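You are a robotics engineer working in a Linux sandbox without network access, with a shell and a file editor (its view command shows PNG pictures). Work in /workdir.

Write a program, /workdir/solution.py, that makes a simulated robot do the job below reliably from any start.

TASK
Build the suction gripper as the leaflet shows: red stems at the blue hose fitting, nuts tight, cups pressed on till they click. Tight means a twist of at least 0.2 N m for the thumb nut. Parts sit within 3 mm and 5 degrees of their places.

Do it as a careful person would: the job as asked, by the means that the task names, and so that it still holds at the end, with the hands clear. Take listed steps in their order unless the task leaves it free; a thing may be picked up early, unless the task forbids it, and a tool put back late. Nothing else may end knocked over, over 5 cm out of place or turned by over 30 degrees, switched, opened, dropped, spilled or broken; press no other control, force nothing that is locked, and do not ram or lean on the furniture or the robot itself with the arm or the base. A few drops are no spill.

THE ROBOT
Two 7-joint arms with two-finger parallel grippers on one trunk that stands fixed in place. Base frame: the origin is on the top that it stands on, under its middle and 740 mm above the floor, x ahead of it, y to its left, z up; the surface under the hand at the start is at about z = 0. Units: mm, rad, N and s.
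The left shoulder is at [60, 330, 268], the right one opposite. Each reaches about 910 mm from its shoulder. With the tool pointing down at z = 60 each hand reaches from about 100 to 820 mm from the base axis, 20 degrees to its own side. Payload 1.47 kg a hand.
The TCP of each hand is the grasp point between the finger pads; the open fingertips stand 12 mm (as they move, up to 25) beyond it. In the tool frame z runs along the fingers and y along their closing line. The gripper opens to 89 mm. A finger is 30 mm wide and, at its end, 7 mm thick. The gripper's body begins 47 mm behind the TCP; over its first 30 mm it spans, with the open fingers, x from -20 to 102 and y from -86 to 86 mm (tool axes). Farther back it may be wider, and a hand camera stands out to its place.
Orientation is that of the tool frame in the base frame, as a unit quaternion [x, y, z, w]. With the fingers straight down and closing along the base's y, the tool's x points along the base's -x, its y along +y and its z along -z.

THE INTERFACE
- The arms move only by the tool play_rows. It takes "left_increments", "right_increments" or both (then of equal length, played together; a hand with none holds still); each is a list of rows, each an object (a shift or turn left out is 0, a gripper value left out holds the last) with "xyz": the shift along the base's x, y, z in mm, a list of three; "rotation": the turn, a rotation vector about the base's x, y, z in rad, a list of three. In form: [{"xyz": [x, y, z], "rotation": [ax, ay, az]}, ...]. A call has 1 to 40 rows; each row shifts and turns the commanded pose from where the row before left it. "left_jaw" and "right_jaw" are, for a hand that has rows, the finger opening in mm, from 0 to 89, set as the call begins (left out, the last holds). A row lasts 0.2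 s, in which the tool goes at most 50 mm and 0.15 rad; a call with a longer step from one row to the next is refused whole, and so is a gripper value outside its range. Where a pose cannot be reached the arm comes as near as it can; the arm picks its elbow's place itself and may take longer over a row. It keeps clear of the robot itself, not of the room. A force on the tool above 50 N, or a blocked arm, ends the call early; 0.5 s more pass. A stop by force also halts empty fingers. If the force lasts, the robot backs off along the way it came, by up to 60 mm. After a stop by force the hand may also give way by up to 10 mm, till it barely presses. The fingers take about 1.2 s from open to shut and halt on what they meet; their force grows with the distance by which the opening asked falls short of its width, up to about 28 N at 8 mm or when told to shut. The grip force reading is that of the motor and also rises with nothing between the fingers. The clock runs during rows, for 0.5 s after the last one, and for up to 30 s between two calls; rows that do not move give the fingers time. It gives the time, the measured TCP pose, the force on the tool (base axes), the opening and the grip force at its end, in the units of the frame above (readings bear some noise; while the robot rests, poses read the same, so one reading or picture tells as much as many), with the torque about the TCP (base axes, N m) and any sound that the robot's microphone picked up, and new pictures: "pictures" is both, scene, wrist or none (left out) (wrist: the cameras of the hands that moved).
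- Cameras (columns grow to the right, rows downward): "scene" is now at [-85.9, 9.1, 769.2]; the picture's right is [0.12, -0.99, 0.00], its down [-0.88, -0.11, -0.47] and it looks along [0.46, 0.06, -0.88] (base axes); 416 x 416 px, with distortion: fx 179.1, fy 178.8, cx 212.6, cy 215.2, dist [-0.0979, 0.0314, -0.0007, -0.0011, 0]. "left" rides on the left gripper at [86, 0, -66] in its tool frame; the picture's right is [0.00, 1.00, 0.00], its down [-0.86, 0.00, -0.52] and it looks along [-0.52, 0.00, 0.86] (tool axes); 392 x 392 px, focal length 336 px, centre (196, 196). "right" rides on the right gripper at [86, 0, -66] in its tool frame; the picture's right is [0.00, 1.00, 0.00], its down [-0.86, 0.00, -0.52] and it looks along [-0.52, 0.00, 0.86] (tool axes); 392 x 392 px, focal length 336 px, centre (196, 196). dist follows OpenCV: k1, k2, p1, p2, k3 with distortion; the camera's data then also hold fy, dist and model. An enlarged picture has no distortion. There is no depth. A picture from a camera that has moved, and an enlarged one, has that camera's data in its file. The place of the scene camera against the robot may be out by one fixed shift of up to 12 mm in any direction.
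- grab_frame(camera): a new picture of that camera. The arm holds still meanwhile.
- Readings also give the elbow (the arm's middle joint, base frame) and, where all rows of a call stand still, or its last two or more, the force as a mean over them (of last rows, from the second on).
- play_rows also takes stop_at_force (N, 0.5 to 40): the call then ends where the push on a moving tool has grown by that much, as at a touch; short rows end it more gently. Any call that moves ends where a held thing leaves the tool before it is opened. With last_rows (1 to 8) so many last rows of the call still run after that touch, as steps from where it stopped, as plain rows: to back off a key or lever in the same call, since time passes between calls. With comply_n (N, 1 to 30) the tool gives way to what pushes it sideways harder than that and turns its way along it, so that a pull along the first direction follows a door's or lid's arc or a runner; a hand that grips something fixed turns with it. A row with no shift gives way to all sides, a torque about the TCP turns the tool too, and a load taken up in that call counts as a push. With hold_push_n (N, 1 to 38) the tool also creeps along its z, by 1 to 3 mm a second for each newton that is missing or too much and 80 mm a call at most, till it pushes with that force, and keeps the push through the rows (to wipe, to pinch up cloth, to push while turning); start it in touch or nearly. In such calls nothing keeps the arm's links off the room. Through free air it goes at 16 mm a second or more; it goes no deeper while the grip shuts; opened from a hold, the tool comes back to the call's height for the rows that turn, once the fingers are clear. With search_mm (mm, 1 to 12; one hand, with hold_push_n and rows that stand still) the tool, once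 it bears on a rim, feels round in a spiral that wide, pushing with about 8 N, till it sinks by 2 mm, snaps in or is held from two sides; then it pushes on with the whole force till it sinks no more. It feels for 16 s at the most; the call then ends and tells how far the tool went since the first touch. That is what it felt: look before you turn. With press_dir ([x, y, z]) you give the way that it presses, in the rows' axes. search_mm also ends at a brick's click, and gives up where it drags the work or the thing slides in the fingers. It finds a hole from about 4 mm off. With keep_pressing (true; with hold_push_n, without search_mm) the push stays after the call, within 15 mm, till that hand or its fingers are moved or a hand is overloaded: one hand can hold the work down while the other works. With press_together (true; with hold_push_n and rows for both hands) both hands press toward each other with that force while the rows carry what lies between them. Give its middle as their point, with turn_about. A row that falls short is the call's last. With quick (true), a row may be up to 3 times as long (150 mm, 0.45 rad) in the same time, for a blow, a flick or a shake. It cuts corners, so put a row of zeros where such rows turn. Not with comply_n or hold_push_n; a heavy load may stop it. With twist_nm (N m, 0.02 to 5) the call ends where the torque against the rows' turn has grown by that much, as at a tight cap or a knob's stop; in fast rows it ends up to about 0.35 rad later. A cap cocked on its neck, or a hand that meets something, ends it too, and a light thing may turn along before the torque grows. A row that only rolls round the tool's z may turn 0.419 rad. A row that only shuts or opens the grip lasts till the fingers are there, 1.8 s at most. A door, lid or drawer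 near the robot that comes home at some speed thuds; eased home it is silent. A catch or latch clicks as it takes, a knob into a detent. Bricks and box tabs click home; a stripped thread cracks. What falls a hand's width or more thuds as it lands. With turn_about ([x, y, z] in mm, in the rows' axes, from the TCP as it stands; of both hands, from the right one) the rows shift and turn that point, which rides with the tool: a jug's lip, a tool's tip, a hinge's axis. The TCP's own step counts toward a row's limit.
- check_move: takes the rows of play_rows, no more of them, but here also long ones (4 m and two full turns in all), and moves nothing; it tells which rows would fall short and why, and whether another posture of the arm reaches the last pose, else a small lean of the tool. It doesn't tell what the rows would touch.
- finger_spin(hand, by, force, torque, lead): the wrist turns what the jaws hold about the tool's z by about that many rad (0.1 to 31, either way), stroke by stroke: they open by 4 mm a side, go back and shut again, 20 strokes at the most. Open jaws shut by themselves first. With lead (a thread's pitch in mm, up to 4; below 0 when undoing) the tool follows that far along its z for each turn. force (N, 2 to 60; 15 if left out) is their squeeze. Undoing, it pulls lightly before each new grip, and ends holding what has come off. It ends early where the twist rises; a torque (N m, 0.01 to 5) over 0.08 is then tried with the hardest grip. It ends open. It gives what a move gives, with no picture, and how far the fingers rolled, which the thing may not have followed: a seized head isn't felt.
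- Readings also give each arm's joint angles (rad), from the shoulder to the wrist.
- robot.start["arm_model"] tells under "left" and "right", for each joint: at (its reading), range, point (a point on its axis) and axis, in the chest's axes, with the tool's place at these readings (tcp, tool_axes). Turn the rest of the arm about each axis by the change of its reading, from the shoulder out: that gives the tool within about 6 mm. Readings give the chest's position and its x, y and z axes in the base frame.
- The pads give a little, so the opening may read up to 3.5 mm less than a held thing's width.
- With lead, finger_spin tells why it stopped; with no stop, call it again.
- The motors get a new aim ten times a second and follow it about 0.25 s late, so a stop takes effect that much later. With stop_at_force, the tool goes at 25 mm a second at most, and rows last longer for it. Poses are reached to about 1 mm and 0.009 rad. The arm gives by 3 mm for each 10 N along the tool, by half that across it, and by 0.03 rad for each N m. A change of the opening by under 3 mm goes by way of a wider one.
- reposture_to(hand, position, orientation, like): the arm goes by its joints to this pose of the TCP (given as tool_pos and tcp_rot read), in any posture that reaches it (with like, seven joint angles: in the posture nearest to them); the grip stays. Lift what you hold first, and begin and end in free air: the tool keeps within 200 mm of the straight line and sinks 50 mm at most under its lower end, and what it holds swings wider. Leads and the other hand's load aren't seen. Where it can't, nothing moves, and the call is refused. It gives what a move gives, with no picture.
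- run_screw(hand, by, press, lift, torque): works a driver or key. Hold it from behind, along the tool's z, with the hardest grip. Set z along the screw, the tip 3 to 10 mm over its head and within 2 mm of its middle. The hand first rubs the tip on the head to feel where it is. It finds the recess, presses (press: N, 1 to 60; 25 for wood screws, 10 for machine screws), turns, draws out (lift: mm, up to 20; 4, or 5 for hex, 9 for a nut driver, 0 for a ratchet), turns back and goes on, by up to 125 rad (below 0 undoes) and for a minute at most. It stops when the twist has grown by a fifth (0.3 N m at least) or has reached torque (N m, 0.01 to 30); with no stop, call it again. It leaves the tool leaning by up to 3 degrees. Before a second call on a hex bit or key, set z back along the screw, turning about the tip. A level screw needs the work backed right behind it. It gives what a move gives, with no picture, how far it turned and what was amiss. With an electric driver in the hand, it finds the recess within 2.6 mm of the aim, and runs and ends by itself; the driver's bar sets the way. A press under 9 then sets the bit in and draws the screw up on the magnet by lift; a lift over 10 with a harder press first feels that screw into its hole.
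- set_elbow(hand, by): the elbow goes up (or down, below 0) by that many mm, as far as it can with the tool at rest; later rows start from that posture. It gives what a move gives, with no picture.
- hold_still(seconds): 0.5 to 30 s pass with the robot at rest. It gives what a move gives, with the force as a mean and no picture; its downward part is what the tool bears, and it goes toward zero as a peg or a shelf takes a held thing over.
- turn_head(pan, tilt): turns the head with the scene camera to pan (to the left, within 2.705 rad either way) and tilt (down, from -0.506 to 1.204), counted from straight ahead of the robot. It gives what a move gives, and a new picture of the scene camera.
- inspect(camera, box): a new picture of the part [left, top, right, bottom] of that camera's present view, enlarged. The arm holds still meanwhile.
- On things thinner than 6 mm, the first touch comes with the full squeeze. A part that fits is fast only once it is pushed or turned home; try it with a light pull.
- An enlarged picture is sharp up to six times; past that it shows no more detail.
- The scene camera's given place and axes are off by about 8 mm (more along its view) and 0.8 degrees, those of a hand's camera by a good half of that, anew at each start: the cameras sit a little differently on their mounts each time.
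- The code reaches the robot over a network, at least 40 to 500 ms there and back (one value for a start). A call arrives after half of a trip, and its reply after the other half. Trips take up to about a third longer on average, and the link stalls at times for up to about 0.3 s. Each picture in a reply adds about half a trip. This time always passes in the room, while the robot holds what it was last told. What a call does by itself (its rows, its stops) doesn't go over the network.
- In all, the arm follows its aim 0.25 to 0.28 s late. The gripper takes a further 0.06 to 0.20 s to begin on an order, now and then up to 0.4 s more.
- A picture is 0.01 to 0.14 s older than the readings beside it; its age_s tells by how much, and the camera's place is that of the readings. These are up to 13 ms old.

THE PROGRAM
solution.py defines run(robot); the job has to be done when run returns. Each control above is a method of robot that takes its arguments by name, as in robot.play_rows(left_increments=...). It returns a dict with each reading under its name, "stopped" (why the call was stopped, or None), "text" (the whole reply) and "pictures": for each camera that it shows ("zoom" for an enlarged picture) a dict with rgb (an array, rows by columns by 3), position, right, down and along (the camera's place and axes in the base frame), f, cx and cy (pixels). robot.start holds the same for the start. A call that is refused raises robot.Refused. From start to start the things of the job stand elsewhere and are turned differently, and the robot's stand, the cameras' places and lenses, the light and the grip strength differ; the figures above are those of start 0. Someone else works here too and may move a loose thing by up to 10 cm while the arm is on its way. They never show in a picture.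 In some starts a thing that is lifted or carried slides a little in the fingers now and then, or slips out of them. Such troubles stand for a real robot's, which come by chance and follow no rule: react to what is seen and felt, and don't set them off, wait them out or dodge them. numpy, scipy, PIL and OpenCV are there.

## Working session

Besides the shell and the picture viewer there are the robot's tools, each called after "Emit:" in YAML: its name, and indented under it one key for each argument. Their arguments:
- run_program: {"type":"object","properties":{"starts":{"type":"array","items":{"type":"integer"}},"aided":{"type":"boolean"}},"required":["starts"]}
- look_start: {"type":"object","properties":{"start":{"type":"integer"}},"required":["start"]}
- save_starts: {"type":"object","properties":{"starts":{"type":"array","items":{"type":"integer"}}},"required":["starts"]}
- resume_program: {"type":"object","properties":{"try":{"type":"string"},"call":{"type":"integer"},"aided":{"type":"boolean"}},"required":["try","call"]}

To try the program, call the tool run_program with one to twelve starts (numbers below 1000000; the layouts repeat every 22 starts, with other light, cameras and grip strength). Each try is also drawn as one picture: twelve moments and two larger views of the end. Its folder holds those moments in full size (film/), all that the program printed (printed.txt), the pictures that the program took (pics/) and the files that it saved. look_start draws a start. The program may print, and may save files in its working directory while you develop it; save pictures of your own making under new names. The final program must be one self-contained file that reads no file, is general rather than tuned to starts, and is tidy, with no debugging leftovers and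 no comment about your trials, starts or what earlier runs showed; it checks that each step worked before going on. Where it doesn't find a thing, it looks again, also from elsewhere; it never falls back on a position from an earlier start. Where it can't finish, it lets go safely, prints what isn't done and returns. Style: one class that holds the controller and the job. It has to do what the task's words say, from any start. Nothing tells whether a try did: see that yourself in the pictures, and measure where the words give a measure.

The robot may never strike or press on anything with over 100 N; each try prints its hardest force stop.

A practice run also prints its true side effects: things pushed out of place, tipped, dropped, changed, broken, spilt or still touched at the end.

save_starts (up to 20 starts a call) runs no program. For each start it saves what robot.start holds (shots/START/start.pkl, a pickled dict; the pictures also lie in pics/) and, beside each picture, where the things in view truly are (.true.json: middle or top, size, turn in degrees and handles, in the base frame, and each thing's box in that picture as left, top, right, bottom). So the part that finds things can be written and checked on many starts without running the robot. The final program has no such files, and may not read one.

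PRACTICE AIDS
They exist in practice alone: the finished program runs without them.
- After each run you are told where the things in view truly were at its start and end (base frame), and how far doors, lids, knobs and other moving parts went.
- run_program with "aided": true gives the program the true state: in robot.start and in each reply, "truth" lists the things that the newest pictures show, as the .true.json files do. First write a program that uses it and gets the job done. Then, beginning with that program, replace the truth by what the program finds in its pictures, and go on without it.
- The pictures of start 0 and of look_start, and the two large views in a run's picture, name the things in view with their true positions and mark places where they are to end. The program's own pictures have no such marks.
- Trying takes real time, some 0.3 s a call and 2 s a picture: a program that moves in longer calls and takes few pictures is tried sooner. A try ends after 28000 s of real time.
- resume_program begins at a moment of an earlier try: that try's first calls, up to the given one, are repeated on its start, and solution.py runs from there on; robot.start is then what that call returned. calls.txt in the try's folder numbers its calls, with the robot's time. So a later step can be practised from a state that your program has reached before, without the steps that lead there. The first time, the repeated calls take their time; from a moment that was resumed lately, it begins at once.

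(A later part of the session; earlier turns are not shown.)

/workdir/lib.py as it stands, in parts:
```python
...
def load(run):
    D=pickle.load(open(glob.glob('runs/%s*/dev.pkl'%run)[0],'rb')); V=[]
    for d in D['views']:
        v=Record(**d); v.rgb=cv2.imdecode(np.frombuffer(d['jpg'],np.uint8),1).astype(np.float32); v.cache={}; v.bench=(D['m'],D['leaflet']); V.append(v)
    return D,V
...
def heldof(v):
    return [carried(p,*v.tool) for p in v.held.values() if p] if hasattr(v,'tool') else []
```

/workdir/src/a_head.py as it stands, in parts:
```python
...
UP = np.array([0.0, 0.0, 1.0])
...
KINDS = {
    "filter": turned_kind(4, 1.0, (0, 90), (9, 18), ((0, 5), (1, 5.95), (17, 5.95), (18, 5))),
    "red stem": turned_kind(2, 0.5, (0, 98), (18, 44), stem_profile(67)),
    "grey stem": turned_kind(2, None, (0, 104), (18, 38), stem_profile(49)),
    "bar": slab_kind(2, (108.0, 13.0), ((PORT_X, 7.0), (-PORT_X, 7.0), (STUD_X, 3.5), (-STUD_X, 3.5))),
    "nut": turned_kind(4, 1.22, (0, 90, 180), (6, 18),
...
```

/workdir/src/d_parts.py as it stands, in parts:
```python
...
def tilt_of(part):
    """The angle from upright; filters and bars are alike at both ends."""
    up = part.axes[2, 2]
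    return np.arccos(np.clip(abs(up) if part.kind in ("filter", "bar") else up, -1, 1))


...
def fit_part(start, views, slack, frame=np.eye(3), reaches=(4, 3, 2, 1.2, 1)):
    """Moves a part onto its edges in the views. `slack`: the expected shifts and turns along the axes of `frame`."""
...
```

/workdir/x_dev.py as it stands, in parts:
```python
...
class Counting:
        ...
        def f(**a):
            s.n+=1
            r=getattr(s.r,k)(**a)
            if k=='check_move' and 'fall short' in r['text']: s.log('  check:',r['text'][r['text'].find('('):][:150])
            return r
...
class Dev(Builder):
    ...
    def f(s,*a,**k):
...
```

View /workdir/v/a.png

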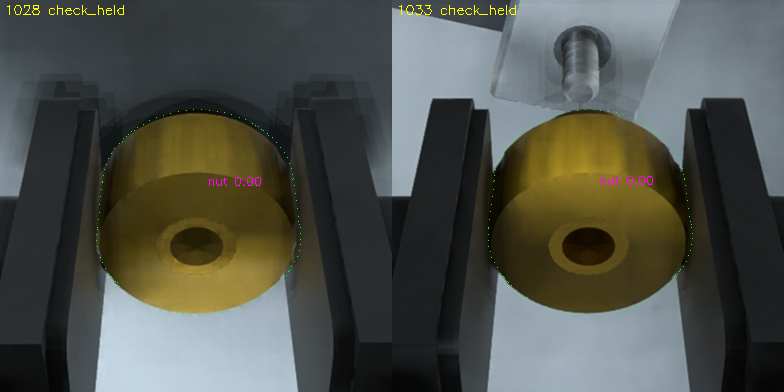

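```bash
cd /workdir && cat > t_h2.py <<'E'
from lib import *
from multiprocessing import Pool
NAME={'dust filter':'filter','long stem':'red stem','short stem':'grey stem','clamp bar':'bar','thumb nut':'nut','suction cup':'cup'}
def one(f):
    run=f.split('/')[1]; D,V=load(run); out=[]; prev=''
    for v in V:
        fresh=prev=='take' and run>='026'; prev=v.why
        if v.why!='check_held' or not v.truth: continue
        exp=min(heldof(v),key=lambda p:np.linalg.norm(p.at-v.at),default=None)
        if exp is None or exp.kind=='bar': continue
        T=min((o for o in v.truth if NAME.get(o['name'])==exp.kind),key=lambda o:np.linalg.norm(exp.at-o['centre']),default=None)
        if T is None or np.linalg.norm(exp.at-T['centre'])>14: continue
        closing=v.tool[1][:,1]; wide=(8,6,4,3,2,1.2,1); frame=np.c_[np.cross(closing,UP),closing,UP]
        likely=(4,.4) if fresh else (.4,4)
        fits=[fit_part(exp,[v],(a,.25,d,.005,t,.005),frame,r) for a,d,t,r in((.4,.4,.01,(1.5,1.2,1)),(*likely,.01,wide),(4,4,.2,wide),(*likely,.2,wide))]
        res=[]
        for k in (2,3):
            c=[fits[0],fits[1],fits[k]]; i=np.argmax([q.score-d for q,d in zip(c,(0,.05,.07 if KINDS[exp.kind].hue is None else .18))])
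            res.append((i,np.linalg.norm(c[i].at-T['centre']),abs(np.degrees(tilt_of(c[i]))-min(T['tilt'],180-T['tilt'] if exp.kind=='filter' else 999))))
        out.append((run,v.n,exp.kind,fresh,np.linalg.norm(exp.at-T['centre']),res,[round(q.score,2) for q in fits]))
    return out
R=sum(Pool(4).map(one,sorted(glob.glob('runs/02[237]_start*/dev.pkl')+glob.glob('runs/01[569]_start[3579]/dev.pkl'))),[])
print(len(R))
for r in R:
    if r[4]>2.2 or any(x[1]>2.2 or x[2]>3 or x[0]==2 for x in r[5]): print(*r[:4],'%.1f'%r[4],[(int(a),round(float(b),1),int(c)) for a,b,c in r[5]],r[6])
E
timeout 550 python t_h2.py
```

```text
623
015_start5 143 filter False 0.8 [(0, 0.8, 4), (0, 0.8, 4)] [0.89, 0.92, 0.97, 0.96]
015_start5 200 filter False 0.8 [(0, 0.8, 4), (0, 0.8, 4)] [0.97, 0.96, 0.99, 0.99]
016_start5 269 filter False 2.8 [(0, 2.9, 3), (0, 2.9, 3)] [0.94, 0.94, 0.9, 0.94]
016_start5 429 filter False 0.2 [(0, 0.2, 3), (0, 0.2, 3)] [0.91, 0.91, 0.91, 0.91]
016_start5 455 filter False 1.6 [(0, 1.5, 4), (0, 1.5, 4)] [0.95, 0.98, 0.99, 0.98]
016_start5 456 filter False 1.5 [(0, 1.5, 4), (0, 1.5, 4)] [0.98, 0.98, 0.99, 0.99]
016_start5 457 filter False 1.5 [(0, 1.5, 4), (0, 1.5, 4)] [0.98, 0.98, 0.99, 0.99]
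016_start5 463 filter False 1.6 [(0, 1.6, 4), (0, 1.6, 4)] [0.99, 0.99, 1.0, 0.99]
016_start5 1171 nut False 2.8 [(0, 2.8, 0), (0, 2.8, 0)] [0.91, 0.91, 0.9, 0.91]
016_start5 1584 nut False 2.9 [(0, 3.0, 1), (0, 3.0, 1)] [0.91, 0.91, 0.9, 0.9]
016_start7 696 nut False 3.2 [(1, 3.0, 0), (1, 3.0, 0)] [0.7, 0.75, 0.78, 0.78]
016_start7 722 nut False 1.6 [(2, 0.4, 3), (0, 1.1, 0)] [0.69, 0.72, 0.88, 0.83]
016_start9 276 red stem False 3.1 [(2, 0.9, 0), (2, 1.6, 2)] [0.33, 0.64, 0.82, 0.79]
016_start9 301 red stem False 6.9 [(1, 0.7, 1), (1, 0.7, 1)] [0.14, 0.75, 0.74, 0.67]
016_start9 586 nut False 10.2 [(1, 1.1, 4), (1, 1.1, 4)] [0.03, 0.71, 0.75, 0.75]
016_start9 598 nut False 1.3 [(0, 1.3, 3), (0, 1.3, 3)] [0.72, 0.72, 0.75, 0.75]
022_start12 384 grey stem False 2.6 [(1, 0.7, 0), (1, 0.7, 0)] [0.51, 0.92, 0.92, 0.92]
022_start12 877 cup False 8.7 [(1, 0.4, 1), (1, 0.4, 1)] [0.2, 0.95, 0.93, 0.95]
022_start16 498 cup False 2.4 [(0, 2.2, 0), (0, 2.2, 0)] [0.97, 0.96, 0.97, 0.97]
022_start16 868 cup False 2.4 [(0, 2.3, 0), (0, 2.3, 0)] [0.79, 0.79, 0.79, 0.79]
023_start15 213 filter False 3.1 [(0, 3.0, 0), (0, 3.0, 0)] [0.98, 0.98, 0.98, 0.98]
023_start15 217 filter False 2.4 [(0, 2.4, 0), (0, 2.4, 0)] [0.94, 0.94, 0.95, 0.94]
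027_start3 1033 nut False 0.3 [(2, 2.9, 0), (0, 0.4, 0)] [0.69, 0.7, 0.89, 0.84]
```

```bash
cd /workdir && ls && wc -l src/*.py && grep -n "likely if" src/*.py
```

```text
M.pkl
ba0.py
build.py
e1.py
e2.py
e3.py
e4.py
e5.py
ed.py
lay.py
lib.py
m2.py
meas.py
mk.py
mont.py
offl.py
pics
pv.py
runs
shots
solution.py
src
src_v1
src_v2
src_v3
src_v4
start0
stats.py
t1.py
t2.py
t3.py
t4.py
t_bar.py
t_bar2.py
t_board.py
t_cal.py
t_col.py
t_cup.py
t_det.py
t_fil.py
t_fit.py
t_h2.py
t_held.py
t_l.py
t_loc.py
t_man.py
t_p.py
t_plan.py
t_seat.py
t_v.py
v
x_a.py
x_b.py
x_blob.py
x_dev.py
x_p.py
x_survey.py
x_t.py
x_touch.py
xlib.py
    77 src/a_head.py
    88 src/b_geom.py
    75 src/c_manifold.py
    61 src/c_manifold0.py
   344 src/d_parts.py
   128 src/e_detect.py
   257 src/f_room.py
   328 src/g_core.py
   173 src/h_track.py
   218 src/i_handle.py
   227 src/j_job.py
     4 src/z_run.py
  1980 total
src/i_handle.py:95:                                                   (*(likely if held.kind == "bar" else (4, 4)), 0.2, wide))]
```

```bash
cd /workdir && cat src/a_head.py src/b_geom.py src/c_manifold*.py
```

```text
"""Builds the suction gripper of the leaflet: filters, stems, clamp bars, thumb nuts, cups.

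Lengths are in mm, angles in rad, forces in N; places are in the robot's base frame.
"""
import heapq
from collections import Counter
from contextlib import suppress
from functools import lru_cache
from itertools import islice, product
from types import SimpleNamespace as Record

import cv2
import numpy as np
from scipy import ndimage
from scipy.optimize import least_squares
from scipy.spatial import cKDTree
from scipy.spatial.distance import cdist
from scipy.spatial.transform import Rotation

UP = np.array([0.0, 0.0, 1.0])

# ---------------------------------------------------------------------------- the robot
SHOULDER = {"left": np.array([60.0, 330.0, 268.0]), "right": np.array([60.0, -330.0, 268.0])}
OTHER = {"left": "right", "right": "left"}
UPPER_ARM, FOREARM, ARM_BASE = 297.7, 351.2, 72.0
TIME_ALLOWED = 6000.0
TOOL_DOWN = np.diag([-1.0, 1.0, -1.0])
CAMERA_AT = np.array([86.0, 0.0, -66.0])
CAMERA_AXES = np.array([[0.0, 1.0, 0.0], [-0.8559, 0.0, -0.5172], [-0.5172, 0.0, 0.8559]]).T
CAMERA_F, CAMERA_PX = 336.4, 392
PAST_THE_LOAD = (0.28, -0.22, 0.934)  # a line of sight, in the camera's axes, that a held part leaves free

# ---------------------------------------------------------------------------- the kit
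# The manifold's x runs towards the hose fitting. Heights on the manifold count from the top of its plate.
PLATE_Z, PLATE_HALF = 48.0, (110.0, 50.0)
PORT_X, STUD_X, ROW_Y, PORT_RIM, PORT_DEPTH = 36.0, 94.0, 30.0, 7.35, 7.0
SPACER, STUD, BARB = 14.0, 36.0, 9.0
THREAD, LEAD, TIGHT, FREE_FALL = 6.0, 1.0, 0.2, 2.0
STEP_ENDS = (3, 7, 9, 13, 17)
CORNERS = ((1, 1), (1, -1), (-1, 1), (-1, -1))
LEAFLET_HALF, LEAFLET_DEPTH, LEAFLET_Z = 210.0, 96.5, 265.0
SLAB_Z, CHAMFER, BEVEL = 10.0, 1.5, 0.3


def turned_kind(count, hue, tilts, grip, profile):
    """hue: see colour_of, None for grey. tilts: how it can rest on the bench, in degrees from upright.

    grip: the heights between which the pads hold it. profile: (height, radius) from the foot up.
    """
    radius = max(r for z, r in profile if z >= grip[0])
    return Record(count=count, hue=hue, tilts=np.radians(tilts), grip=grip, width=2 * radius, profile=profile, half=None)


def slab_kind(count, half, holes):
    """A flat grey piece with holes (x, radius) along its middle."""
    return Record(count=count, hue=None, tilts=np.zeros(1), grip=(1.5, SLAB_Z), width=2 * half[1],
                  profile=((0, half[1]), (SLAB_Z, half[1])), half=half, holes=holes)


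def stem_profile(height):
    return ((0, 12), (14, 12), (14.01, 6.5), (height - 10.5, 6.5), (height - 9, 5), (height - 8.99, 3.6),
            (height - 5, 3.6), (height - 4.8, 4), (height - 3.5, 4), (height, 2.8))


KINDS = {
    "filter": turned_kind(4, 1.0, (0, 90), (9, 18), ((0, 5), (1, 5.95), (17, 5.95), (18, 5))),
    "red stem": turned_kind(2, 0.5, (0, 98), (18, 44), stem_profile(67)),
    "grey stem": turned_kind(2, None, (0, 104), (18, 38), stem_profile(49)),
    "bar": slab_kind(2, (108.0, 13.0), ((PORT_X, 7.0), (-PORT_X, 7.0), (STUD_X, 3.5), (-STUD_X, 3.5))),
    "nut": turned_kind(4, 1.22, (0, 90, 180), (6, 18),
                       ((0, 7.5), (6, 7.5), (6.01, 12.4), (7, 12.9), (17, 12.9), (18, 12.3))),
    "cup": turned_kind(4, -1.97, (0, 59.2, 86.7, 180), (11, 26),
                       ((0, 9), (8.5, 9), (8.51, 11), (11.7, 16), (12.3, 16), (15.1, 11.5), (18, 16), (18.6, 16),
                        (21.8, 11.5), (25.4, 16.8), (26, 16.8))),
    "board": slab_kind(0, (110.0, 60.0), ()),
}
KIT = [kind for kind in KINDS if KINDS[kind].count]


# ---------------------------------------------------------------------------- geometry
def unit(v):
    return v / np.maximum(np.linalg.norm(v, axis=-1, keepdims=True), 1e-12)


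def wrap(angle):
    return (angle + np.pi) % (2 * np.pi) - np.pi


def turn(rotation_vector):
    return Rotation.from_rotvec(rotation_vector).as_matrix()


def rotvec(matrix):
    return Rotation.from_matrix(matrix).as_rotvec()


def heading(v):
    return np.arctan2(v[1], v[0])


def level(yaw):
    return np.array([np.cos(yaw), np.sin(yaw), 0.0])


def tool_axes(yaw, pitch=0.0):
    """Fingers down, the camera looking along `yaw`; `pitch` swings the fingertips towards the camera's side."""
    return turn(UP * yaw) @ turn([0.0, pitch, 0.0]) @ TOOL_DOWN


def on_floor_plan(pose, x, y, z):
    """Points given in the frame of a flat thing at pose (x, y, yaw)."""
    c, s = np.cos(pose[2]), np.sin(pose[2])
    return np.stack(np.broadcast_arrays(pose[0] + c * x - s * y, pose[1] + s * x + c * y, z), -1).astype(float)


def project(view, points):
    q = (points - view.at) @ view.axes
    return view.centre + view.f * q[..., :2] / np.maximum(q[..., 2:], 1.0)


def rays(view, pixels):
    q = (np.asarray(pixels, float) - view.centre) / view.f
    return unit(q @ view.axes[:, :2].T + view.axes[:, 2])


def on_plane(view, pixels, z):
    d = rays(view, pixels)
    return view.at + d * (z - view.at[2]) / np.minimum(d[..., 2:], -1e-3)


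def in_picture(view, pixels, margin=1.0):
    return np.all((pixels >= margin) & (pixels <= np.array(view.rgb.shape[1::-1]) - 1 - margin), -1)


def sample(image, pixels):
    """Bilinear samples of an image at an array (rows, columns, 2) of pixel places."""
    return cv2.remap(image, pixels.astype(np.float32), None, cv2.INTER_LINEAR, borderMode=cv2.BORDER_REPLICATE)


def make_view(picture, at=None, axes=None):
    """A picture without distortion, with its camera's place and axes."""
    rgb = picture["rgb"].astype(np.float32)
    f, centre = float(picture["f"]), np.array([picture["cx"], picture["cy"]]) - 0.5
    if picture.get("dist") is not None:
        lens = np.array([[f, 0, centre[0]], [0, picture.get("fy", f), centre[1]], [0, 0, 1]])
        ideal = np.array([[f, 0, centre[0]], [0, f, centre[1]], [0, 0, 1]])
        rgb = cv2.undistort(rgb, lens, np.array(picture["dist"], float), None, ideal)
    if at is None:
        at = np.array(picture["position"], float)
        axes = Rotation.from_matrix(np.array([picture[k] for k in ("right", "down", "along")]).T).as_matrix()
    return Record(rgb=rgb, at=at, axes=axes, f=f, centre=centre, cache={})


def log_grey(view):
    if "grey" not in view.cache:
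        view.cache["grey"] = np.log(view.rgb.mean(2) + 8.0)
    return view.cache["grey"]


def top_view(view, image, pose, half_x, half_y, z, step):
    """The image resampled on the level plane at z round pose (x, y, yaw); returns it with each sample's place."""
    x, y = np.meshgrid(np.arange(-half_x, half_x + 1e-6, step), np.arange(-half_y, half_y + 1e-6, step))
    places = on_floor_plan(pose, x, y, z)
    pixels = project(view, places)
    return sample(image, pixels), places, in_picture(view, pixels)


# ---------------------------------------------------------------------------- seeing the manifold
def port_places(manifold):
    return np.array([on_floor_plan(manifold, i * PORT_X, j * ROW_Y, PLATE_Z) for i, j in CORNERS])


def find_ports(view, manifold):
    """(score, pose) of the manifold from the pattern of its four ports, searched round a rough pose."""
    step = 0.7
    grey, places, _ = top_view(view, log_grey(view), manifold, 105, 91, PLATE_Z, step)
    r = np.hypot(*np.mgrid[-16:17, -16:17]) * step
    inside, outside = (r < PORT_RIM).astype(np.float32), ((r > PORT_RIM + 0.8) & (r < 11)).astype(np.float32)
    around = cv2.filter2D(grey, -1, outside / outside.sum())
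    spread = np.sqrt(np.maximum(cv2.filter2D(grey * grey, -1, outside / outside.sum()) - around ** 2, 0))
    hole = np.clip(around - cv2.filter2D(grey, -1, inside / inside.sum()) - 2 * spread, 0, 0.3)
    hole = cv2.GaussianBlur(hole, (0, 0), 1.5)
    best = (0.0, None)
    for yaw in np.arange(-0.2, 0.2, 0.015):
        shifts = np.array([on_floor_plan((0, 0, yaw), i * PORT_X, j * ROW_Y, 0)[1::-1] for i, j in CORNERS]) / step
        score = np.prod([np.roll(hole, -s, (0, 1)) for s in np.round(shifts).astype(int)], 0)[70:-70, 70:-70] ** 0.25
        k = np.unravel_index(np.argmax(score), score.shape)
        if score[k] > best[0]:
            best = (score[k], np.array([*places[70:, 70:][k][:2], manifold[2] + yaw]))
    return best if best[0] > 0.02 else (0.0, None)


def sight_ports(view, manifold):
    """The manifold's pose and the rays to its ports, in the axes of a camera whose height is only roughly known."""
    views = [Record(**{**vars(view), "at": view.at + UP * rise}) for rise in range(-24, 25, 4)]
    (_, seen), view = max(((find_ports(view, manifold), view) for view in views), key=lambda found: found[0][0])
    rims = {} if seen is None else {k: rim_centre(view, place) for k, place in enumerate(port_places(seen))}
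    return seen, {k: unit((place - view.at) @ view.axes) for k, place in rims.items() if place is not None}


def rim_centre(view, place):
    """The middle of a port's rim, from a place that is right to about a millimetre."""
    ring = np.array([level(a) for a in np.linspace(0, 2 * np.pi, 60, endpoint=False)])
    radii = np.arange(10.0, 5.0, -0.1)
    for _ in range(3):
        pixels = project(view, place + ring[:, None] * radii[None, :, None])
        if not in_picture(view, pixels).all():
            return None
        grey = ndimage.gaussian_filter(sample(log_grey(view), pixels), (0.7, 1.0), mode=("wrap", "nearest"))
        change = np.abs(grey - np.median(grey[:, :12], 1, keepdims=True))
        points = []
        for d, line in zip(ring, change):
            first = np.argmax(line > 0.1)
            if 8 < first < len(radii) - 9:
                half = 0.5 * min(line[first:first + 8].max(), 0.6)
                k = max(np.argmax(line > half), 1)
                points.append(place + d * (radii[k] + 0.1 * (line[k] - half) / (line[k] - line[k - 1] + 1e-9)))
        if len(points) < 25:
            return None
        points = np.array(points)[:, :2]
        fit = least_squares(lambda c: np.linalg.norm(points - c, axis=1) - PORT_RIM, place[:2],
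                            loss="cauchy", f_scale=0.15)
        place = np.array([*fit.x, PLATE_Z])
    return place if np.median(np.abs(fit.fun)) < 0.3 else None


def solve_mount(sightings, manifold):
    """The camera's place and axes on the hand, and the manifold's pose, from (tool place, tool axes, port, ray)."""
    def misses(x):
        ports = port_places(x[6:])
        out = []
        for at, axes, port, ray in sightings:
            eye, d = at + axes @ (CAMERA_AT + x[:3]), axes @ CAMERA_AXES @ turn(x[3:6]) @ ray
            out.extend((eye + d * (PLATE_Z - eye[2]) / d[2] - ports[port])[:2])
        return np.concatenate([out, x[:3] * 0.01, x[3:6] * 5])

    fit = least_squares(misses, np.r_[np.zeros(6), manifold], x_scale=[1, 1, 1, .01, .01, .01, 1, 1, .01],
                        loss="soft_l1", f_scale=0.2)
    x = fit.x
    return (CAMERA_AT + x[:3], CAMERA_AXES @ turn(x[3:6])), x[6:], np.sqrt(np.mean(fit.fun[:-6] ** 2))


def box_mean(flat, step, half_x, half_y, x=0.0, y=0.0):
    """For each sample of a top view, the mean over a box that lies at (x, y) from it."""
    blurred = cv2.blur(flat, (2 * int(half_x / step) + 1, 2 * int(half_y / step) + 1))
    return np.roll(blurred, (-round(y / step), -round(x / step)), (0, 1))


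def scan(view, images, middle, half, z, step, yaws, rate):
    """Tries a flat thing at every place round `middle` and every yaw; returns (rating, pose), the best first.

    `rate` turns the images' top views, their x along the thing, into a rating for each place.
    """
    found = []
    for yaw in yaws:
        flat, places, seen = top_view(view, np.dstack(images), (*middle[:2], yaw), half + 140, half + 140, z, step)
        rating = rate(*cv2.split(flat))
        rating = rating * seen * (np.hypot(places[..., 0] - middle[0], places[..., 1] - middle[1]) < half)
        for _ in range(3):
            row, column = np.unravel_index(np.argmax(rating), rating.shape)
            found.append((float(rating[row, column]), np.array([*places[row, column, :2], yaw])))
            rating[max(row - 8, 0):row + 9, max(column - 8, 0):column + 9] = 0
    return sorted(found, key=lambda item: -item[0])


def find_manifold(view, middle, half):
    """Rough pose of the manifold: an evenly dark plate on the lighter bench, with a blue fitting at one end."""
    def rate(dark, blue):
        spread = np.sqrt(np.maximum(box_mean(dark * dark, 4, 80, 40) - box_mean(dark, 4, 80, 40) ** 2, 0))
        sides = [box_mean(dark, 4, *box) for box in ((100, 5, 0, 60), (100, 5, 0, -60), (5, 44, 118), (5, 44, -118))]
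        plate = np.clip(sides - box_mean(dark, 4, 106, 46), 0, 0.7).mean(0) - spread
        fitting = box_mean(blue, 4, 12, 8, 128) - box_mean(blue, 4, 30, 8, 75)
        return np.maximum(plate, 0) * np.maximum(fitting, 0) ** 0.5

    blue = np.clip(np.log((view.rgb[..., 2] + 8) / (view.rgb[..., 0] + 8)) - 0.3, 0, 0.5)
    rating, pose = scan(view, (log_grey(view), blue), middle, half, PLATE_Z - 5, 4.0, np.arange(-np.pi, np.pi, 0.06), rate)[0]
    return pose if rating > 0.03 else None


def find_leaflet(view, manifold, rough=None):
    """Pose of the leaflet's front foot (its x points away from the manifold): a pale slanted sheet beside it."""
    t = np.linspace(0.05, 0.95, 12)
    across, rise = np.r_[2 * t - 1, 2 * t - 1, -np.ones(12), np.ones(12)], np.r_[0 * t, 0 * t + 1, t, t]
    out_across, out_rise = np.repeat([0, 0, -1, 1], 12), np.repeat([-1, 1, 0, 0], 12)
    pale = (2 * np.log(view.rgb[..., :2].mean(2) + 8) - np.log(view.rgb[..., 2] + 8)).astype(np.float32)

    def rate(poses):
        pose = poses.T[:, :, None]
        inner, outer = [sample(pale, project(view, on_floor_plan(
            pose, (rise + s * out_rise / 282) * LEAFLET_DEPTH, across * LEAFLET_HALF + s * out_across,
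            (rise + s * out_rise / 282) * LEAFLET_Z))) for s in ((-7, 9) if rough is None else (-2.5, 2.5))]
        return np.clip(inner - outer, -0.1, 0.35) @ np.repeat([2, 0.5, 1, 1], 12) / 54

    if rough is None:
        poses = np.array([[*on_floor_plan(manifold, x, side * y, 0)[:2], manifold[2] + side * np.pi / 2 + a]
                          for side in (1, -1) for x in range(-200, 201, 10) for y in range(120, 360, 8)
                          for a in np.arange(-0.36, 0.37, 0.06)])
    else:
        poses = rough + np.mgrid[-36:37:2, -36:37:2, -0.1:0.1:0.01].reshape(3, -1).T
    ratings = np.concatenate([rate(chunk) for chunk in np.array_split(poses, 8)])
    return poses[np.argmax(ratings)] if ratings.max() > 0.08 else rough
```

```bash
cd /workdir && cat src/d_parts.py src/e_detect.py
```

```text
# ---------------------------------------------------------------------------- the parts' shapes
# A part is a record of its kind, the place of its middle and its axes (z runs from its foot to its top).
def make_part(kind, at, axes):
    return Record(kind=kind, at=np.array(at, float), axes=np.array(axes, float), score=0.0, error=1.0)


def height_of(kind):
    return KINDS[kind].profile[-1][0]


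def radius_of(kind):
    return max(r for _, r in KINDS[kind].profile)


def tilt_of(part):
    """The angle from upright; filters and bars are alike at both ends."""
    up = part.axes[2, 2]
    return np.arccos(np.clip(abs(up) if part.kind in ("filter", "bar") else up, -1, 1))


def carried(part, at, axes):
    """A part known in the frame (at, axes), in the base frame."""
    return make_part(part.kind, at + axes @ part.at, axes @ part.axes)


def relative(part, at, axes):
    return make_part(part.kind, (part.at - at) @ axes, axes.T @ part.axes)


def hang(kind, axes):
    """How far the part's lowest point is below its middle."""
    if KINDS[kind].half:
        return np.abs(axes[2]) @ [*KINDS[kind].half, SLAB_Z / 2]
    z, r = np.array(KINDS[kind].profile, float).T
    return np.max(r * np.hypot(*axes[2, :2]) - (z - z[-1] / 2) * axes[2, 2])


@lru_cache(None)
def surface(kind):
    """Points on a part, about its middle."""
    if KINDS[kind].half:
        slab = block_points((0, 0, 0), *KINDS[kind].half, (-SLAB_Z / 2, 0, SLAB_Z / 2), 5)
        pegs = [tube_points((x, y, SLAB_Z / 2), (x, y, SLAB_Z / 2 + 7), 4, 4)
                for x in (-84, -28, 28, 84) for y in (-32, 32) if kind == "board"]
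        return np.vstack([slab] + pegs)
    z, r = np.array(KINDS[kind].profile, float).T
    corners = [(a, b) for a, b, c, d in zip(z, r, np.r_[0, r[:-1]], np.r_[r[1:], 0]) if b >= max(c, d)]
    rings = corners + [(a, np.interp(a, z, r)) for a in np.arange(0, z[-1], 5)] + [(0, r[0] / 2), (z[-1], r[-1] / 2)]
    return np.array([b * level(t) + UP * (a - z[-1] / 2) for a, b in rings
                     for t in np.linspace(0, 2 * np.pi, max(8, int(1.6 * b)), endpoint=False)])


def part_points(part):
    return part.at + surface(part.kind) @ part.axes.T


def circle(radius, z, spacing):
    """Points of a level circle, their tangents and their outward directions."""
    angles = np.linspace(0, 2 * np.pi, max(10, int(2 * np.pi * radius / spacing)), endpoint=False)
    out = np.c_[np.cos(angles), np.sin(angles), 0 * angles]
    return radius * out + UP * z, np.cross(UP, out), out


def slab_edges(kind, eye, spacing):
    half, lines = KINDS[kind].half, []
    for k in (0, 1):
        for side in (1, -1):
            out, along = side * np.eye(3)[k], np.eye(3)[1 - k]
            steps = np.arange(1 - half[1 - k], half[1 - k], spacing * (1, 3)[k])
            for z in (SLAB_Z / 2, -SLAB_Z / 2)[:1 + int(eye @ out > half[k] + 0.15 * eye[2])]:
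                points = out * (half[k] - BEVEL * (z > 0)) + UP * z + np.outer(steps, along)
                lines.append((points, along + 0 * points, out + 0 * points))
    for x, r in KINDS[kind].holes:
        for depth in (0.0, CHAMFER):
            points, tangents, out = circle(r + CHAMFER - depth, SLAB_Z / 2 - depth, spacing * 1.5)
            lines.append((points + [x, 0, 0], tangents, out))
    return [np.vstack(column) for column in zip(*lines)]


def turned_edges(kind, eye, spacing, grey):
    """Outline of a turned part as seen from `eye`; with `grey`, also the edges within the outline."""
    z, r = np.array(KINDS[kind].profile, float).T
    z = z - z[-1] / 2
    normals = unit(np.vstack([[0, -1], np.c_[np.diff(z), -np.diff(r)], [0, 1]]))
    lines = []
    for i in range(len(z)):
        before, after = normals[i], normals[i + 1]
        if before[0] * after[1] - before[1] * after[0] > 0:
            points, tangents, out = circle(r[i], z[i], spacing)
            lines.append((points, tangents, out * (before + after)[0] + UP * (before + after)[1]))
        if i + 1 < len(z) and z[i + 1] - z[i] > 1.2:
            cosine = (r[i] - after[1] * (eye[2] - z[i]) / after[0]) / max(np.hypot(*eye[:2]), 1e-6)
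            for side in (1, -1) if abs(cosine) < 1 else ():
                out = level(heading(eye) + side * np.arccos(cosine))
                a, b = r[i] * out + UP * z[i], r[i + 1] * out + UP * z[i + 1]
                count = int(np.linalg.norm(np.cross(b - a, unit(eye))) / spacing) + 1
                points = a + np.outer((np.arange(count) + 0.5) / count, b - a)
                lines.append((points, unit(b - a) + 0 * points, out * after[0] + UP * after[1] + 0 * points))
    if KINDS[kind].hue is None:
        lines += [circle(1.5, z[-1], spacing / 2)]
    points, tangents, out = [np.vstack(column) for column in zip(*lines)]
    steps = np.geomspace(0.4, 2.2 * max(z[-1], r.max()), 22)
    q = points[:, None] + unit(eye - points)[:, None] * (steps if grey else np.r_[steps, -steps])[:, None]
    hidden = (np.hypot(q[..., 0], q[..., 1]) < np.interp(q[..., 2], z, r) - 0.08) & (np.abs(q[..., 2]) < z[-1] - 0.05)
    shown = ~hidden.any(1)
    return points[shown], tangents[shown], out[shown]


def edges_of(part, view, spacing=1.5, grey=False):
    """Points on the part's visible edges, with the outward normals across the line of sight."""
    eye = (view.at - part.at) @ part.axes
    if KINDS[part.kind].half:
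        points, tangents, out = slab_edges(part.kind, eye, spacing)
    else:
        points, tangents, out = turned_edges(part.kind, eye, spacing, grey or KINDS[part.kind].hue is None)
    normals = unit(np.cross(points - eye, tangents))
    normals *= np.where((normals * out).sum(1) < 0, -1, 1)[:, None]
    return part.at + points @ part.axes.T, normals @ part.axes.T


def behind_box(eye, points, low, high):
    d = points - eye
    d[np.abs(d) < 1e-9] = 1e-9
    a, b = (low - eye) / d, (high - eye) / d
    enter, leave = np.minimum(a, b).max(1), np.maximum(a, b).min(1)
    return (enter < leave) & (enter < 1) & (leave > 0)


def out_of_sight(eye, points, manifold, leaflet):
    """Whether the points lie in or behind the manifold or the leaflet."""
    hidden = np.zeros(len(points), bool)
    slope = np.arctan2(LEAFLET_DEPTH, LEAFLET_Z)
    plate = ((-110, -50, 27), (110, 50, PLATE_Z)), ((-62, -62, 0), (62, 62, 27)), ((110, -9, 29), (144, 9, 47))
    for pose, lean, boxes in ((manifold, 0, plate), (leaflet, slope, [((0, -LEAFLET_HALF, -40), (90, LEAFLET_HALF, 285))])):
        axes, at = tool_axes(pose[2], lean) @ TOOL_DOWN, np.r_[pose[:2], 0]
        for box in np.array(boxes):
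            hidden |= behind_box((eye - at) @ axes, (points - at) @ axes, *box)
    return hidden


def masked(view, points):
    """Whether the fingers, the manifold or the leaflet hide the points from a hand's camera."""
    if not hasattr(view, "tool"):
        return np.zeros(len(points), bool)
    at, axes = view.tool
    eye, local = (view.at - at) @ axes, (points - at) @ axes
    local[:, 1] = np.abs(local[:, 1])
    fingers = hand_boxes(view.width - 0.8, view.width + 1.0)[:2]
    hidden = out_of_sight(view.at, points + UP, *view.bench)
    return hidden | np.any([behind_box(eye * [1, 0, 1], local, *box) for box in fingers], 0)


# ---------------------------------------------------------------------------- seeing the parts
def colour_of(view):
    """Hue (0 red, pi/2 yellow, -pi/2 blue), saturation and chroma of each pixel, with the colour cast taken out."""
    if "colour" not in view.cache:
        rgb = cv2.GaussianBlur(view.rgb, (0, 0), 0.6)
        pixels = rgb[::4, ::4].reshape(-1, 3) + 1
        plain = pixels[(np.ptp(pixels, axis=1) < 0.25 * pixels.max(1)) & (pixels.max(1) > 35)]
        if len(plain) > 100:
            rgb = rgb / np.median(plain / plain.mean(1, keepdims=True), 0)
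        u, v = rgb[..., 0] - rgb[..., 1], rgb[..., :2].mean(2) - rgb[..., 2]
        chroma = np.hypot(u, v)
        view.cache["colour"] = np.arctan2(v, u), chroma / (rgb.mean(2) + 10), chroma
    return view.cache["colour"]


def likeness(view, kind):
    """The image in which the kind's edges are sought: 1 on its colour and 0 elsewhere, or brightness if it is grey."""
    if KINDS[kind].hue is None:
        return log_grey(view)
    if kind not in view.cache:
        hue, saturation, chroma = colour_of(view)
        gate = np.clip((0.55 - np.abs(wrap(hue - KINDS[kind].hue))) / 0.25, 0, 1)
        strongest, vivid = [cv2.dilate(image * gate, np.ones((5, 5))) for image in (chroma, saturation)]
        mask = np.clip(chroma * gate / (strongest + 1), 0, 0.85) / 0.85 * np.clip((vivid - 0.15) / 0.2, 0, 1)
        view.cache[kind] = mask.astype(np.float32)
    return view.cache[kind]


def filling(part, view):
    """The share of the part's face that has its colour in the picture."""
    points = part.at + surface(part.kind) * (0.6, 0.6, 0.9) @ part.axes.T
    pixels = project(view, points)
    pixels = pixels[in_picture(view, pixels) & ~masked(view, points)]
    if not len(pixels):
        return 0.0
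    hue, saturation, _ = [image[tuple(np.round(pixels).astype(int).T[::-1])] for image in colour_of(view)]
    if KINDS[part.kind].hue is None:
        return np.mean(saturation < 0.25)
    return np.mean((saturation > 0.2) * np.clip((0.26 - np.abs(wrap(hue - KINDS[part.kind].hue))) / 0.12, 0, 1))


def seek_edges(part, view, reach, grey=False):
    """For each edge point in sight: how far out (mm) the picture's edge lies, and how clear it is (0 to 1)."""
    grey = grey or KINDS[part.kind].hue is None
    points, normals = edges_of(part, view, grey=grey)
    pixels = project(view, points)
    shown = in_picture(view, pixels, 2) & ~masked(view, points)
    if shown.sum() < 8:
        return None
    points, normals, pixels = points[shown], normals[shown], pixels[shown]
    outward = project(view, points + normals) - pixels
    scale = np.median(np.linalg.norm(outward, axis=1))
    step = max(0.5 / scale, reach / 20)
    offsets = np.arange(-1, 1.001, 1 / (np.ceil(reach / step) + 4)) * (np.ceil(reach / step) + 4) * step
    places = pixels[:, None] + offsets[:, None] * outward[:, None]
    aside = outward[:, None, ::-1] * [1, -1] * max(0.4, 0.8 / scale)
    image = log_grey(view) if grey else likeness(view, part.kind)
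    lines = np.mean([sample(image, places + k * aside) for k in (-1, 0, 1)], 0)
    slope = -ndimage.gaussian_filter1d(lines, 1.5, axis=1, order=1, mode="nearest") / (step * scale)
    slope = np.abs(slope) if grey else slope
    clear = np.clip(slope * max(1.0, 2 * step * scale) / (0.025 if grey else 0.1), 0, None)
    peak = (slope[:, 1:-1] >= slope[:, :-2]) & (slope[:, 1:-1] > slope[:, 2:])
    k = 1 + np.argmax(peak * np.minimum(clear, 1 + 0.1 * clear)[:, 1:-1] * np.exp(-(offsets[1:-1] / reach) ** 2), 1)
    rows = np.arange(len(k))
    a, b, c = slope[rows, k - 1], slope[rows, k], slope[rows, k + 1]
    offset = offsets[k] + step * np.clip(0.5 * (c - a) / np.maximum(2 * b - a - c, 1e-9), -0.5, 0.5)
    clear = np.clip(1.4 * clear[rows, k] - 0.4, 0, 1) * peak[rows, k - 1]
    return Record(points=points, normals=normals, offset=offset, pixel=1 / scale, share=shown.mean(), clear=clear,
                  borne=clear * np.exp(-0.5 * (offset / (0.45 + 0.45 / scale)) ** 2))


def agreement(part, views):
    """The share of the part's edges that the pictures bear out, if its colour is right too."""
    scores = []
    for view in views:
        edges = seek_edges(part, view, 1.5)
        if edges is None:
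            scores.append(0.0)
            continue
        score = edges.borne.mean()
        if part.kind == "bar":
            inner = np.abs((edges.points - part.at) @ part.axes[:, 1]) < radius_of("bar") - 0.5
            score = np.sqrt(edges.borne[inner].mean() * edges.borne[~inner].mean()) if 0 < inner.mean() < 1 else 0.0
        scores.append(score * min(1.0, edges.share / 0.5) * min(1.0, filling(part, view) / 0.75))
    return float(np.mean(scores))


def fit_part(start, views, slack, frame=np.eye(3), reaches=(4, 3, 2, 1.2, 1)):
    """Moves a part onto its edges in the views. `slack`: the expected shifts and turns along the axes of `frame`."""
    part = make_part(start.kind, start.at, start.axes)
    stiffness = np.diag(1 / np.asarray(slack, float) ** 2)
    for reach in reaches:
        found = [e for e in (seek_edges(part, view, reach) for view in views) if e is not None]
        if not found:
            return part
        jacobian = np.vstack([np.c_[e.normals @ frame, np.cross(e.points - part.at, e.normals) @ frame] for e in found])
        offset, clear, spread = np.concatenate(
            [[e.offset, e.clear, 0 * e.offset + 0.25 * reach + 0.2 * e.pixel] for e in found], 1)
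        moved = np.r_[(part.at - start.at) @ frame, rotvec(part.axes @ start.axes.T) @ frame]
        change = np.zeros(6)
        for _ in range(5):
            weight = 0.15 * clear / (spread ** 2 + (offset - jacobian @ change) ** 2 * 2)
            change = np.linalg.solve(jacobian.T * weight @ jacobian + stiffness,
                                     jacobian.T @ (weight * offset) - stiffness @ moved)
        part.at, part.axes = part.at + frame @ change[:3], turn(frame @ change[3:]) @ part.axes
    part.score = agreement(part, views)
    return part


RESTING = (30, 30, 0.02, 0.002, 0.002, 1)


def resting_axes(kind, lying=True):
    tilts = KINDS[kind].tilts[:None if lying else 1]
    return [turn(UP * yaw) @ turn([0, tilt, 0]) for tilt in tilts
            for yaw in np.arange(0, np.pi if kind == "filter" else 2 * np.pi, np.pi / 8 if np.sin(tilt) > 0.1 else 7)]


def slope_maps(view, kind, shrink):
    """Edge directions for matching: signed for a colour, doubled in angle for grey."""
    if (kind, shrink) not in view.cache:
        image = likeness(view, kind)
        size = len(image) // shrink
        image = cv2.resize(image[:size * shrink, :size * shrink], (size, size), interpolation=cv2.INTER_AREA)
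        slope = (cv2.Sobel(image, cv2.CV_32F, 1, 0) + 1j * cv2.Sobel(image, cv2.CV_32F, 0, 1)) / 8
        length = np.abs(slope) + 1e-9
        field = (slope / length) ** 2 * length / (length + 0.025) if KINDS[kind].hue is None else -slope / (length + 0.08)
        view.cache[kind, shrink] = np.pad(ndimage.gaussian_filter(field, 0.6).astype(np.complex64), 200)
    return view.cache[kind, shrink]


def match(view, kind, pixel, reach, floor, lying=True):
    """For each way to rest on `floor`, the best place within `reach` pixels of `pixel`; the best first."""
    distance = np.linalg.norm(on_plane(view, pixel, floor + 10) - view.at)
    shrink = max(1, int(0.9 * view.f / distance))
    field, n = slope_maps(view, kind, shrink), int(np.clip(reach / shrink, 1, 60))
    found = []
    for axes in resting_axes(kind, lying):
        z = floor + hang(kind, axes)
        points, normals = edges_of(make_part(kind, on_plane(view, pixel, z), axes), view, 2.0)
        pixels = project(view, points)
        outward = unit(project(view, points + normals) - pixels) @ [1, -1j]
        spots = np.clip(np.round((pixels + 0.5) / shrink - 0.5).astype(int) + 200, n, len(field) - n - 1)
        total = np.zeros((2 * n + 1, 2 * n + 1), np.complex64)
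        for (u, v), way in zip(spots, outward ** (2 if KINDS[kind].hue is None else 1)):
            total += field[v - n:v + n + 1, u - n:u + n + 1] * np.complex64(way)
        v, u = np.unravel_index(np.argmax(total.real), total.shape)
        part = make_part(kind, on_plane(view, pixel + shrink * np.array([u - n, v - n]), z), axes)
        part.score = total.real[v, u] / len(spots)
        found.append(part)
    return sorted(found, key=lambda part: -part.score)


def candidates(view, kind):
    """(pixel, reach) of the places in a picture where a turned part of this kind may be."""
    if KINDS[kind].hue is None:
        busy = np.abs(slope_maps(view, kind, 1))[200:-200, 200:-200] > 0.5
        return [(np.array([u + 20.0, v + 20.0]), 20) for u in range(0, len(busy), 40) for v in range(0, len(busy), 40)
                if busy[max(v - 8, 0):v + 48, max(u - 8, 0):u + 48].sum() > 25]
    count, labels, stats, middles = cv2.connectedComponentsWithStats((likeness(view, kind) > 0.5).astype(np.uint8))
    found = []
    for k in range(1, count):
        scale = view.f / np.linalg.norm(on_plane(view, middles[k], 10) - view.at)
        area = stats[k, cv2.CC_STAT_AREA] / (scale ** 2 * np.pi * radius_of(kind) ** 2)
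        if 0.3 < area < 7:
            rows, columns = np.nonzero(labels == k)
            ends = np.c_[columns, rows][[columns.argmin(), columns.argmax(), rows.argmin(), rows.argmax()]]
            inward = ends + unit(middles[k] - ends) * scale * radius_of(kind)
            found += [(p, 9 * scale) for p in ([middles[k]] if area < 1.7 else [middles[k], *inward])]
    return found


def find_bars(view, middle, half, floor):
    """The bars that lie flat at the height `floor`, within `half` of `middle`."""
    def rate(flat):
        down, across = np.gradient(flat.astype(np.float32))
        length = np.hypot(down, across) + 1e-9
        strength = length / (length + 0.03)
        lines = strength * (down ** 2 - across ** 2) / length ** 2
        sides = [np.maximum(box_mean(lines, 2, 104, 0, 0, y), 0) for y in (12, -12)]
        holes = np.mean([box_mean(strength, 2, r, r, x) for x, r in KINDS["bar"].holes], 0)
        plain = np.mean([box_mean(strength, 2, 16, 6, x) for x in (-66, 0, 66)], 0)
        return np.sqrt(sides[0] * sides[1]) * np.maximum(holes - plain, 0)

    bars = []
    for rating, pose in scan(view, [log_grey(view)], middle, half, floor + SLAB_Z, 2.0, np.arange(0, np.pi, 0.035), rate)[:40]:
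        at = np.r_[pose[:2], floor + SLAB_Z / 2]
        if rating > 0.05 and all(np.linalg.norm(at - other.at) > 22 for other in bars):
            bars.append(fit_part(make_part("bar", at, turn(UP * pose[2])), [view], RESTING))
    return bars


def on_bench(points, manifold):
    """Whether the points lie on the stretch of bench where the kit is laid out."""
    local = (points - np.r_[manifold[:2], 0]) @ turn(UP * manifold[2])
    return (np.abs(local[..., 0]) < 760) & (np.abs(local[..., 1]) < 380)


def crosses(eye, point, part):
    """Whether the line of sight to a point runs through a part."""
    return np.linalg.norm(np.cross(part_points(part) - eye, unit(point - eye)), axis=1).min() < 3.0


def separation(part, other):
    """The distance from a part's middle to another's; a bar counts along its whole length."""
    local = (part.at - other.at) @ other.axes
    return np.linalg.norm(local - [np.clip(local[0], -95, 95) * (other.kind == "bar"), 0, 0])


def merit(part):
    """The score, less a little for the rarer ways to lie."""
    return part.score - (tilt_of(part) > 0.5) * (0.02 if part.kind == "cup" else 0.15)


def find_board(view, manifold, leaflet):
    """The pale parts board, if the picture shows it."""
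    x, y = KINDS["board"].half
    rims = [((x / 2 - 4, 0), (i * x / 2, j * y), (0, 4 * j)) for i, j in CORNERS]
    rims += [((0, y / 2 - 4), (i * x, j * y / 2), (4 * i, 0)) for i, j in CORNERS]

    def rate(flat):
        steps = [box_mean(flat, 4, *size, *np.subtract(place, out)) - box_mean(flat, 4, *size, *np.add(place, out))
                 for size, place, out in rims]
        slope = np.hypot(*np.gradient(flat))
        return np.sqrt(np.clip(steps, 0, 0.15)).mean(0) * (1.3 - box_mean(np.minimum(slope / 0.06, 1), 4, x - 12, y - 12))

    middle = on_plane(view, np.full(2, len(view.rgb) / 2), SLAB_Z)
    boards = []
    for _, pose in scan(view, [log_grey(view)], middle, 280, SLAB_Z, 4.0, np.arange(0, np.pi, 0.05), rate)[:60]:
        board = make_part("board", np.r_[pose[:2], SLAB_Z / 2], turn(UP * pose[2]))
        if out_of_sight(view.at, part_points(board), manifold, leaflet).mean() < 0.15:
            boards.append(fit_part(board, [view], RESTING, reaches=(7, 5, 3, 2)))
    return max((board for board in boards if board.score > 0.55), key=merit, default=None)


def floors_at(view, pixel, manifold, taken):
    """The heights of what a part seen at this pixel may rest on: the manifold's plate, a bar on it, or else the bench."""
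    tops = [(np.r_[manifold[:2], PLATE_Z], turn(UP * manifold[2]), PLATE_HALF)]
    tops += [(bar.at + UP * SLAB_Z / 2, bar.axes, KINDS["bar"].half) for bar in taken if bar.kind == "bar"]
    return [at[2] for at, axes, half in tops
            if np.all(np.abs((on_plane(view, pixel, at[2] + 8) - at) @ axes)[:2] < np.add(half, 3))] or [0.0]


def detect(view, kinds, manifold, leaflet, taken=(), toppled=False):
    """The loose parts of these kinds that a picture shows, the surest first.

    taken: the parts that are accounted for. toppled: whether grey stems may be lying, and bars be on the manifold.
    """
    found = []
    for kind in kinds:
        if kind == "bar":
            corners = on_plane(view, np.array([[0.2, 0.25], [0.8, 0.25], [0.2, 0.8], [0.8, 0.8]]) * len(view.rgb), SLAB_Z)
            middle = corners.mean(0)
            bars = find_bars(view, middle, min(1.3 * np.linalg.norm(corners - middle, axis=1).max(), 260), 0.0)
            if toppled and in_picture(view, project(view, np.r_[manifold[:2], PLATE_Z])):
                bars += [bar for bar in find_bars(view, manifold, 70, PLATE_Z)
                         if abs((bar.at[:2] - manifold[:2]) @ level(manifold[2] + np.pi / 2)[:2]) < ROW_Y / 2]
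            found += [bar for bar in bars if out_of_sight(view.at, part_points(bar), manifold, leaflet).mean() < 0.3]
            continue
        for pixel, reach, floor in ((pixel, reach, floor) for pixel, reach in candidates(view, kind)
                                    for floor in floors_at(view, pixel, manifold, taken)):
            place = on_plane(view, pixel, floor + min(height_of(kind) / 2, 12))[None]
            if np.linalg.norm(place - view.at) > 1100 or not on_bench(place, manifold)[0]:
                continue
            if out_of_sight(view.at, place, manifold, leaflet)[0] or masked(view, place)[0]:
                continue
            guesses = match(view, kind, pixel, reach, floor, toppled or KINDS[kind].hue is not None)
            found += [fit_part(guess, [view], RESTING) for guess in guesses[:4] if guess.score > max(0.2, 0.8 * guesses[0].score)]
    kept = []
    for part in sorted(found, key=lambda part: -merit(part)):
        alike = [other for other in [*taken, *kept] if other.kind == part.kind]
        before = [other for other in [*taken, *kept] if other.kind != "bar" or any(other is t for t in taken)]
        if part.score < 0.3 or any(separation(part, other) < 1.6 * radius_of(part.kind) for other in alike):
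            continue
        if part.kind == "bar" or merit(part) > 0.75 or not any(crosses(view.at, part.at, other) for other in before):
            kept.append(part)
    return kept


def locate(part, views):
    """A part's pose from views on different sides, whatever it rests on and however it lies."""
    if KINDS[part.kind].half:
        return fit_part(part, views, (8, 8, 2, 0.01, 0.02, 0.1), part.axes, reaches=(6, 4, 3, 2, 1.2, 1))
    floor, guesses = part.at[2] - hang(part.kind, part.axes), [part]
    for view in views[-2:]:
        reach = 12 * view.f / np.linalg.norm(part.at - view.at)
        for z in (0.0, SLAB_Z) if floor < 25 else (floor,):
            guesses += match(view, part.kind, project(view, part.at), reach, z)[:4]
    fits = sorted((fit_part(guess, views, (5, 5, 3, 0.15, 0.15, 0.3)) for guess in guesses), key=lambda p: -p.score)

    def support(fit):
        inner = [edges.borne for edges in (seek_edges(fit, view, 1.5, grey=True) for view in views) if edges is not None]
        sunk = max(0.0, hang(fit.kind, fit.axes) - fit.at[2] - 1)
        return merit(fit) + 0.6 * np.mean([borne.mean() for borne in inner] or [0]) - 0.1 * sunk

    best = max((fit for fit in fits if fit.score >= fits[0].score - 0.15), key=support)
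    if np.sin(tilt_of(best)) < 0.2:
        upright = make_part(best.kind, best.at, np.diag([1, *np.sign(best.axes[2, [2, 2]])]))
        upright = fit_part(upright, views, (5, 5, 3, 0.002, 0.002, 1), reaches=(2, 1.2, 1))
        best = upright if upright.score > best.score - 0.1 else best
    for z in (0.0, SLAB_Z, PLATE_Z, PLATE_Z + SPACER + SLAB_Z):
        if abs(best.at[2] - hang(best.kind, best.axes) - z) < 1.8:
            best.at[2] = z + hang(best.kind, best.axes)
            best = fit_part(best, views, RESTING, reaches=(1.2, 1))
    return best


def is_bare(view, place, taken):
    """Whether the picture shows plain bench round a place."""
    grey, places, seen = top_view(view, log_grey(view), (*place[:2], 0), 44, 44, 0, 1.0)
    points = places.reshape(-1, 3)
    seen = seen.ravel() & (np.linalg.norm(points - place, axis=1) < 44) & ~masked(view, points)
    for part in taken:
        if np.linalg.norm(part.at - view.at) < 200:
            seen &= cKDTree(rays(view, project(view, part_points(part)))).query(unit(points - view.at))[0] > 0.04
    seen = ndimage.binary_erosion(seen.reshape(grey.shape), iterations=4)
    slope = ndimage.gaussian_gradient_magnitude(grey, 1.0)
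    return seen.sum() > 2000 and np.sum(slope[seen] > 0.04) < 12
```

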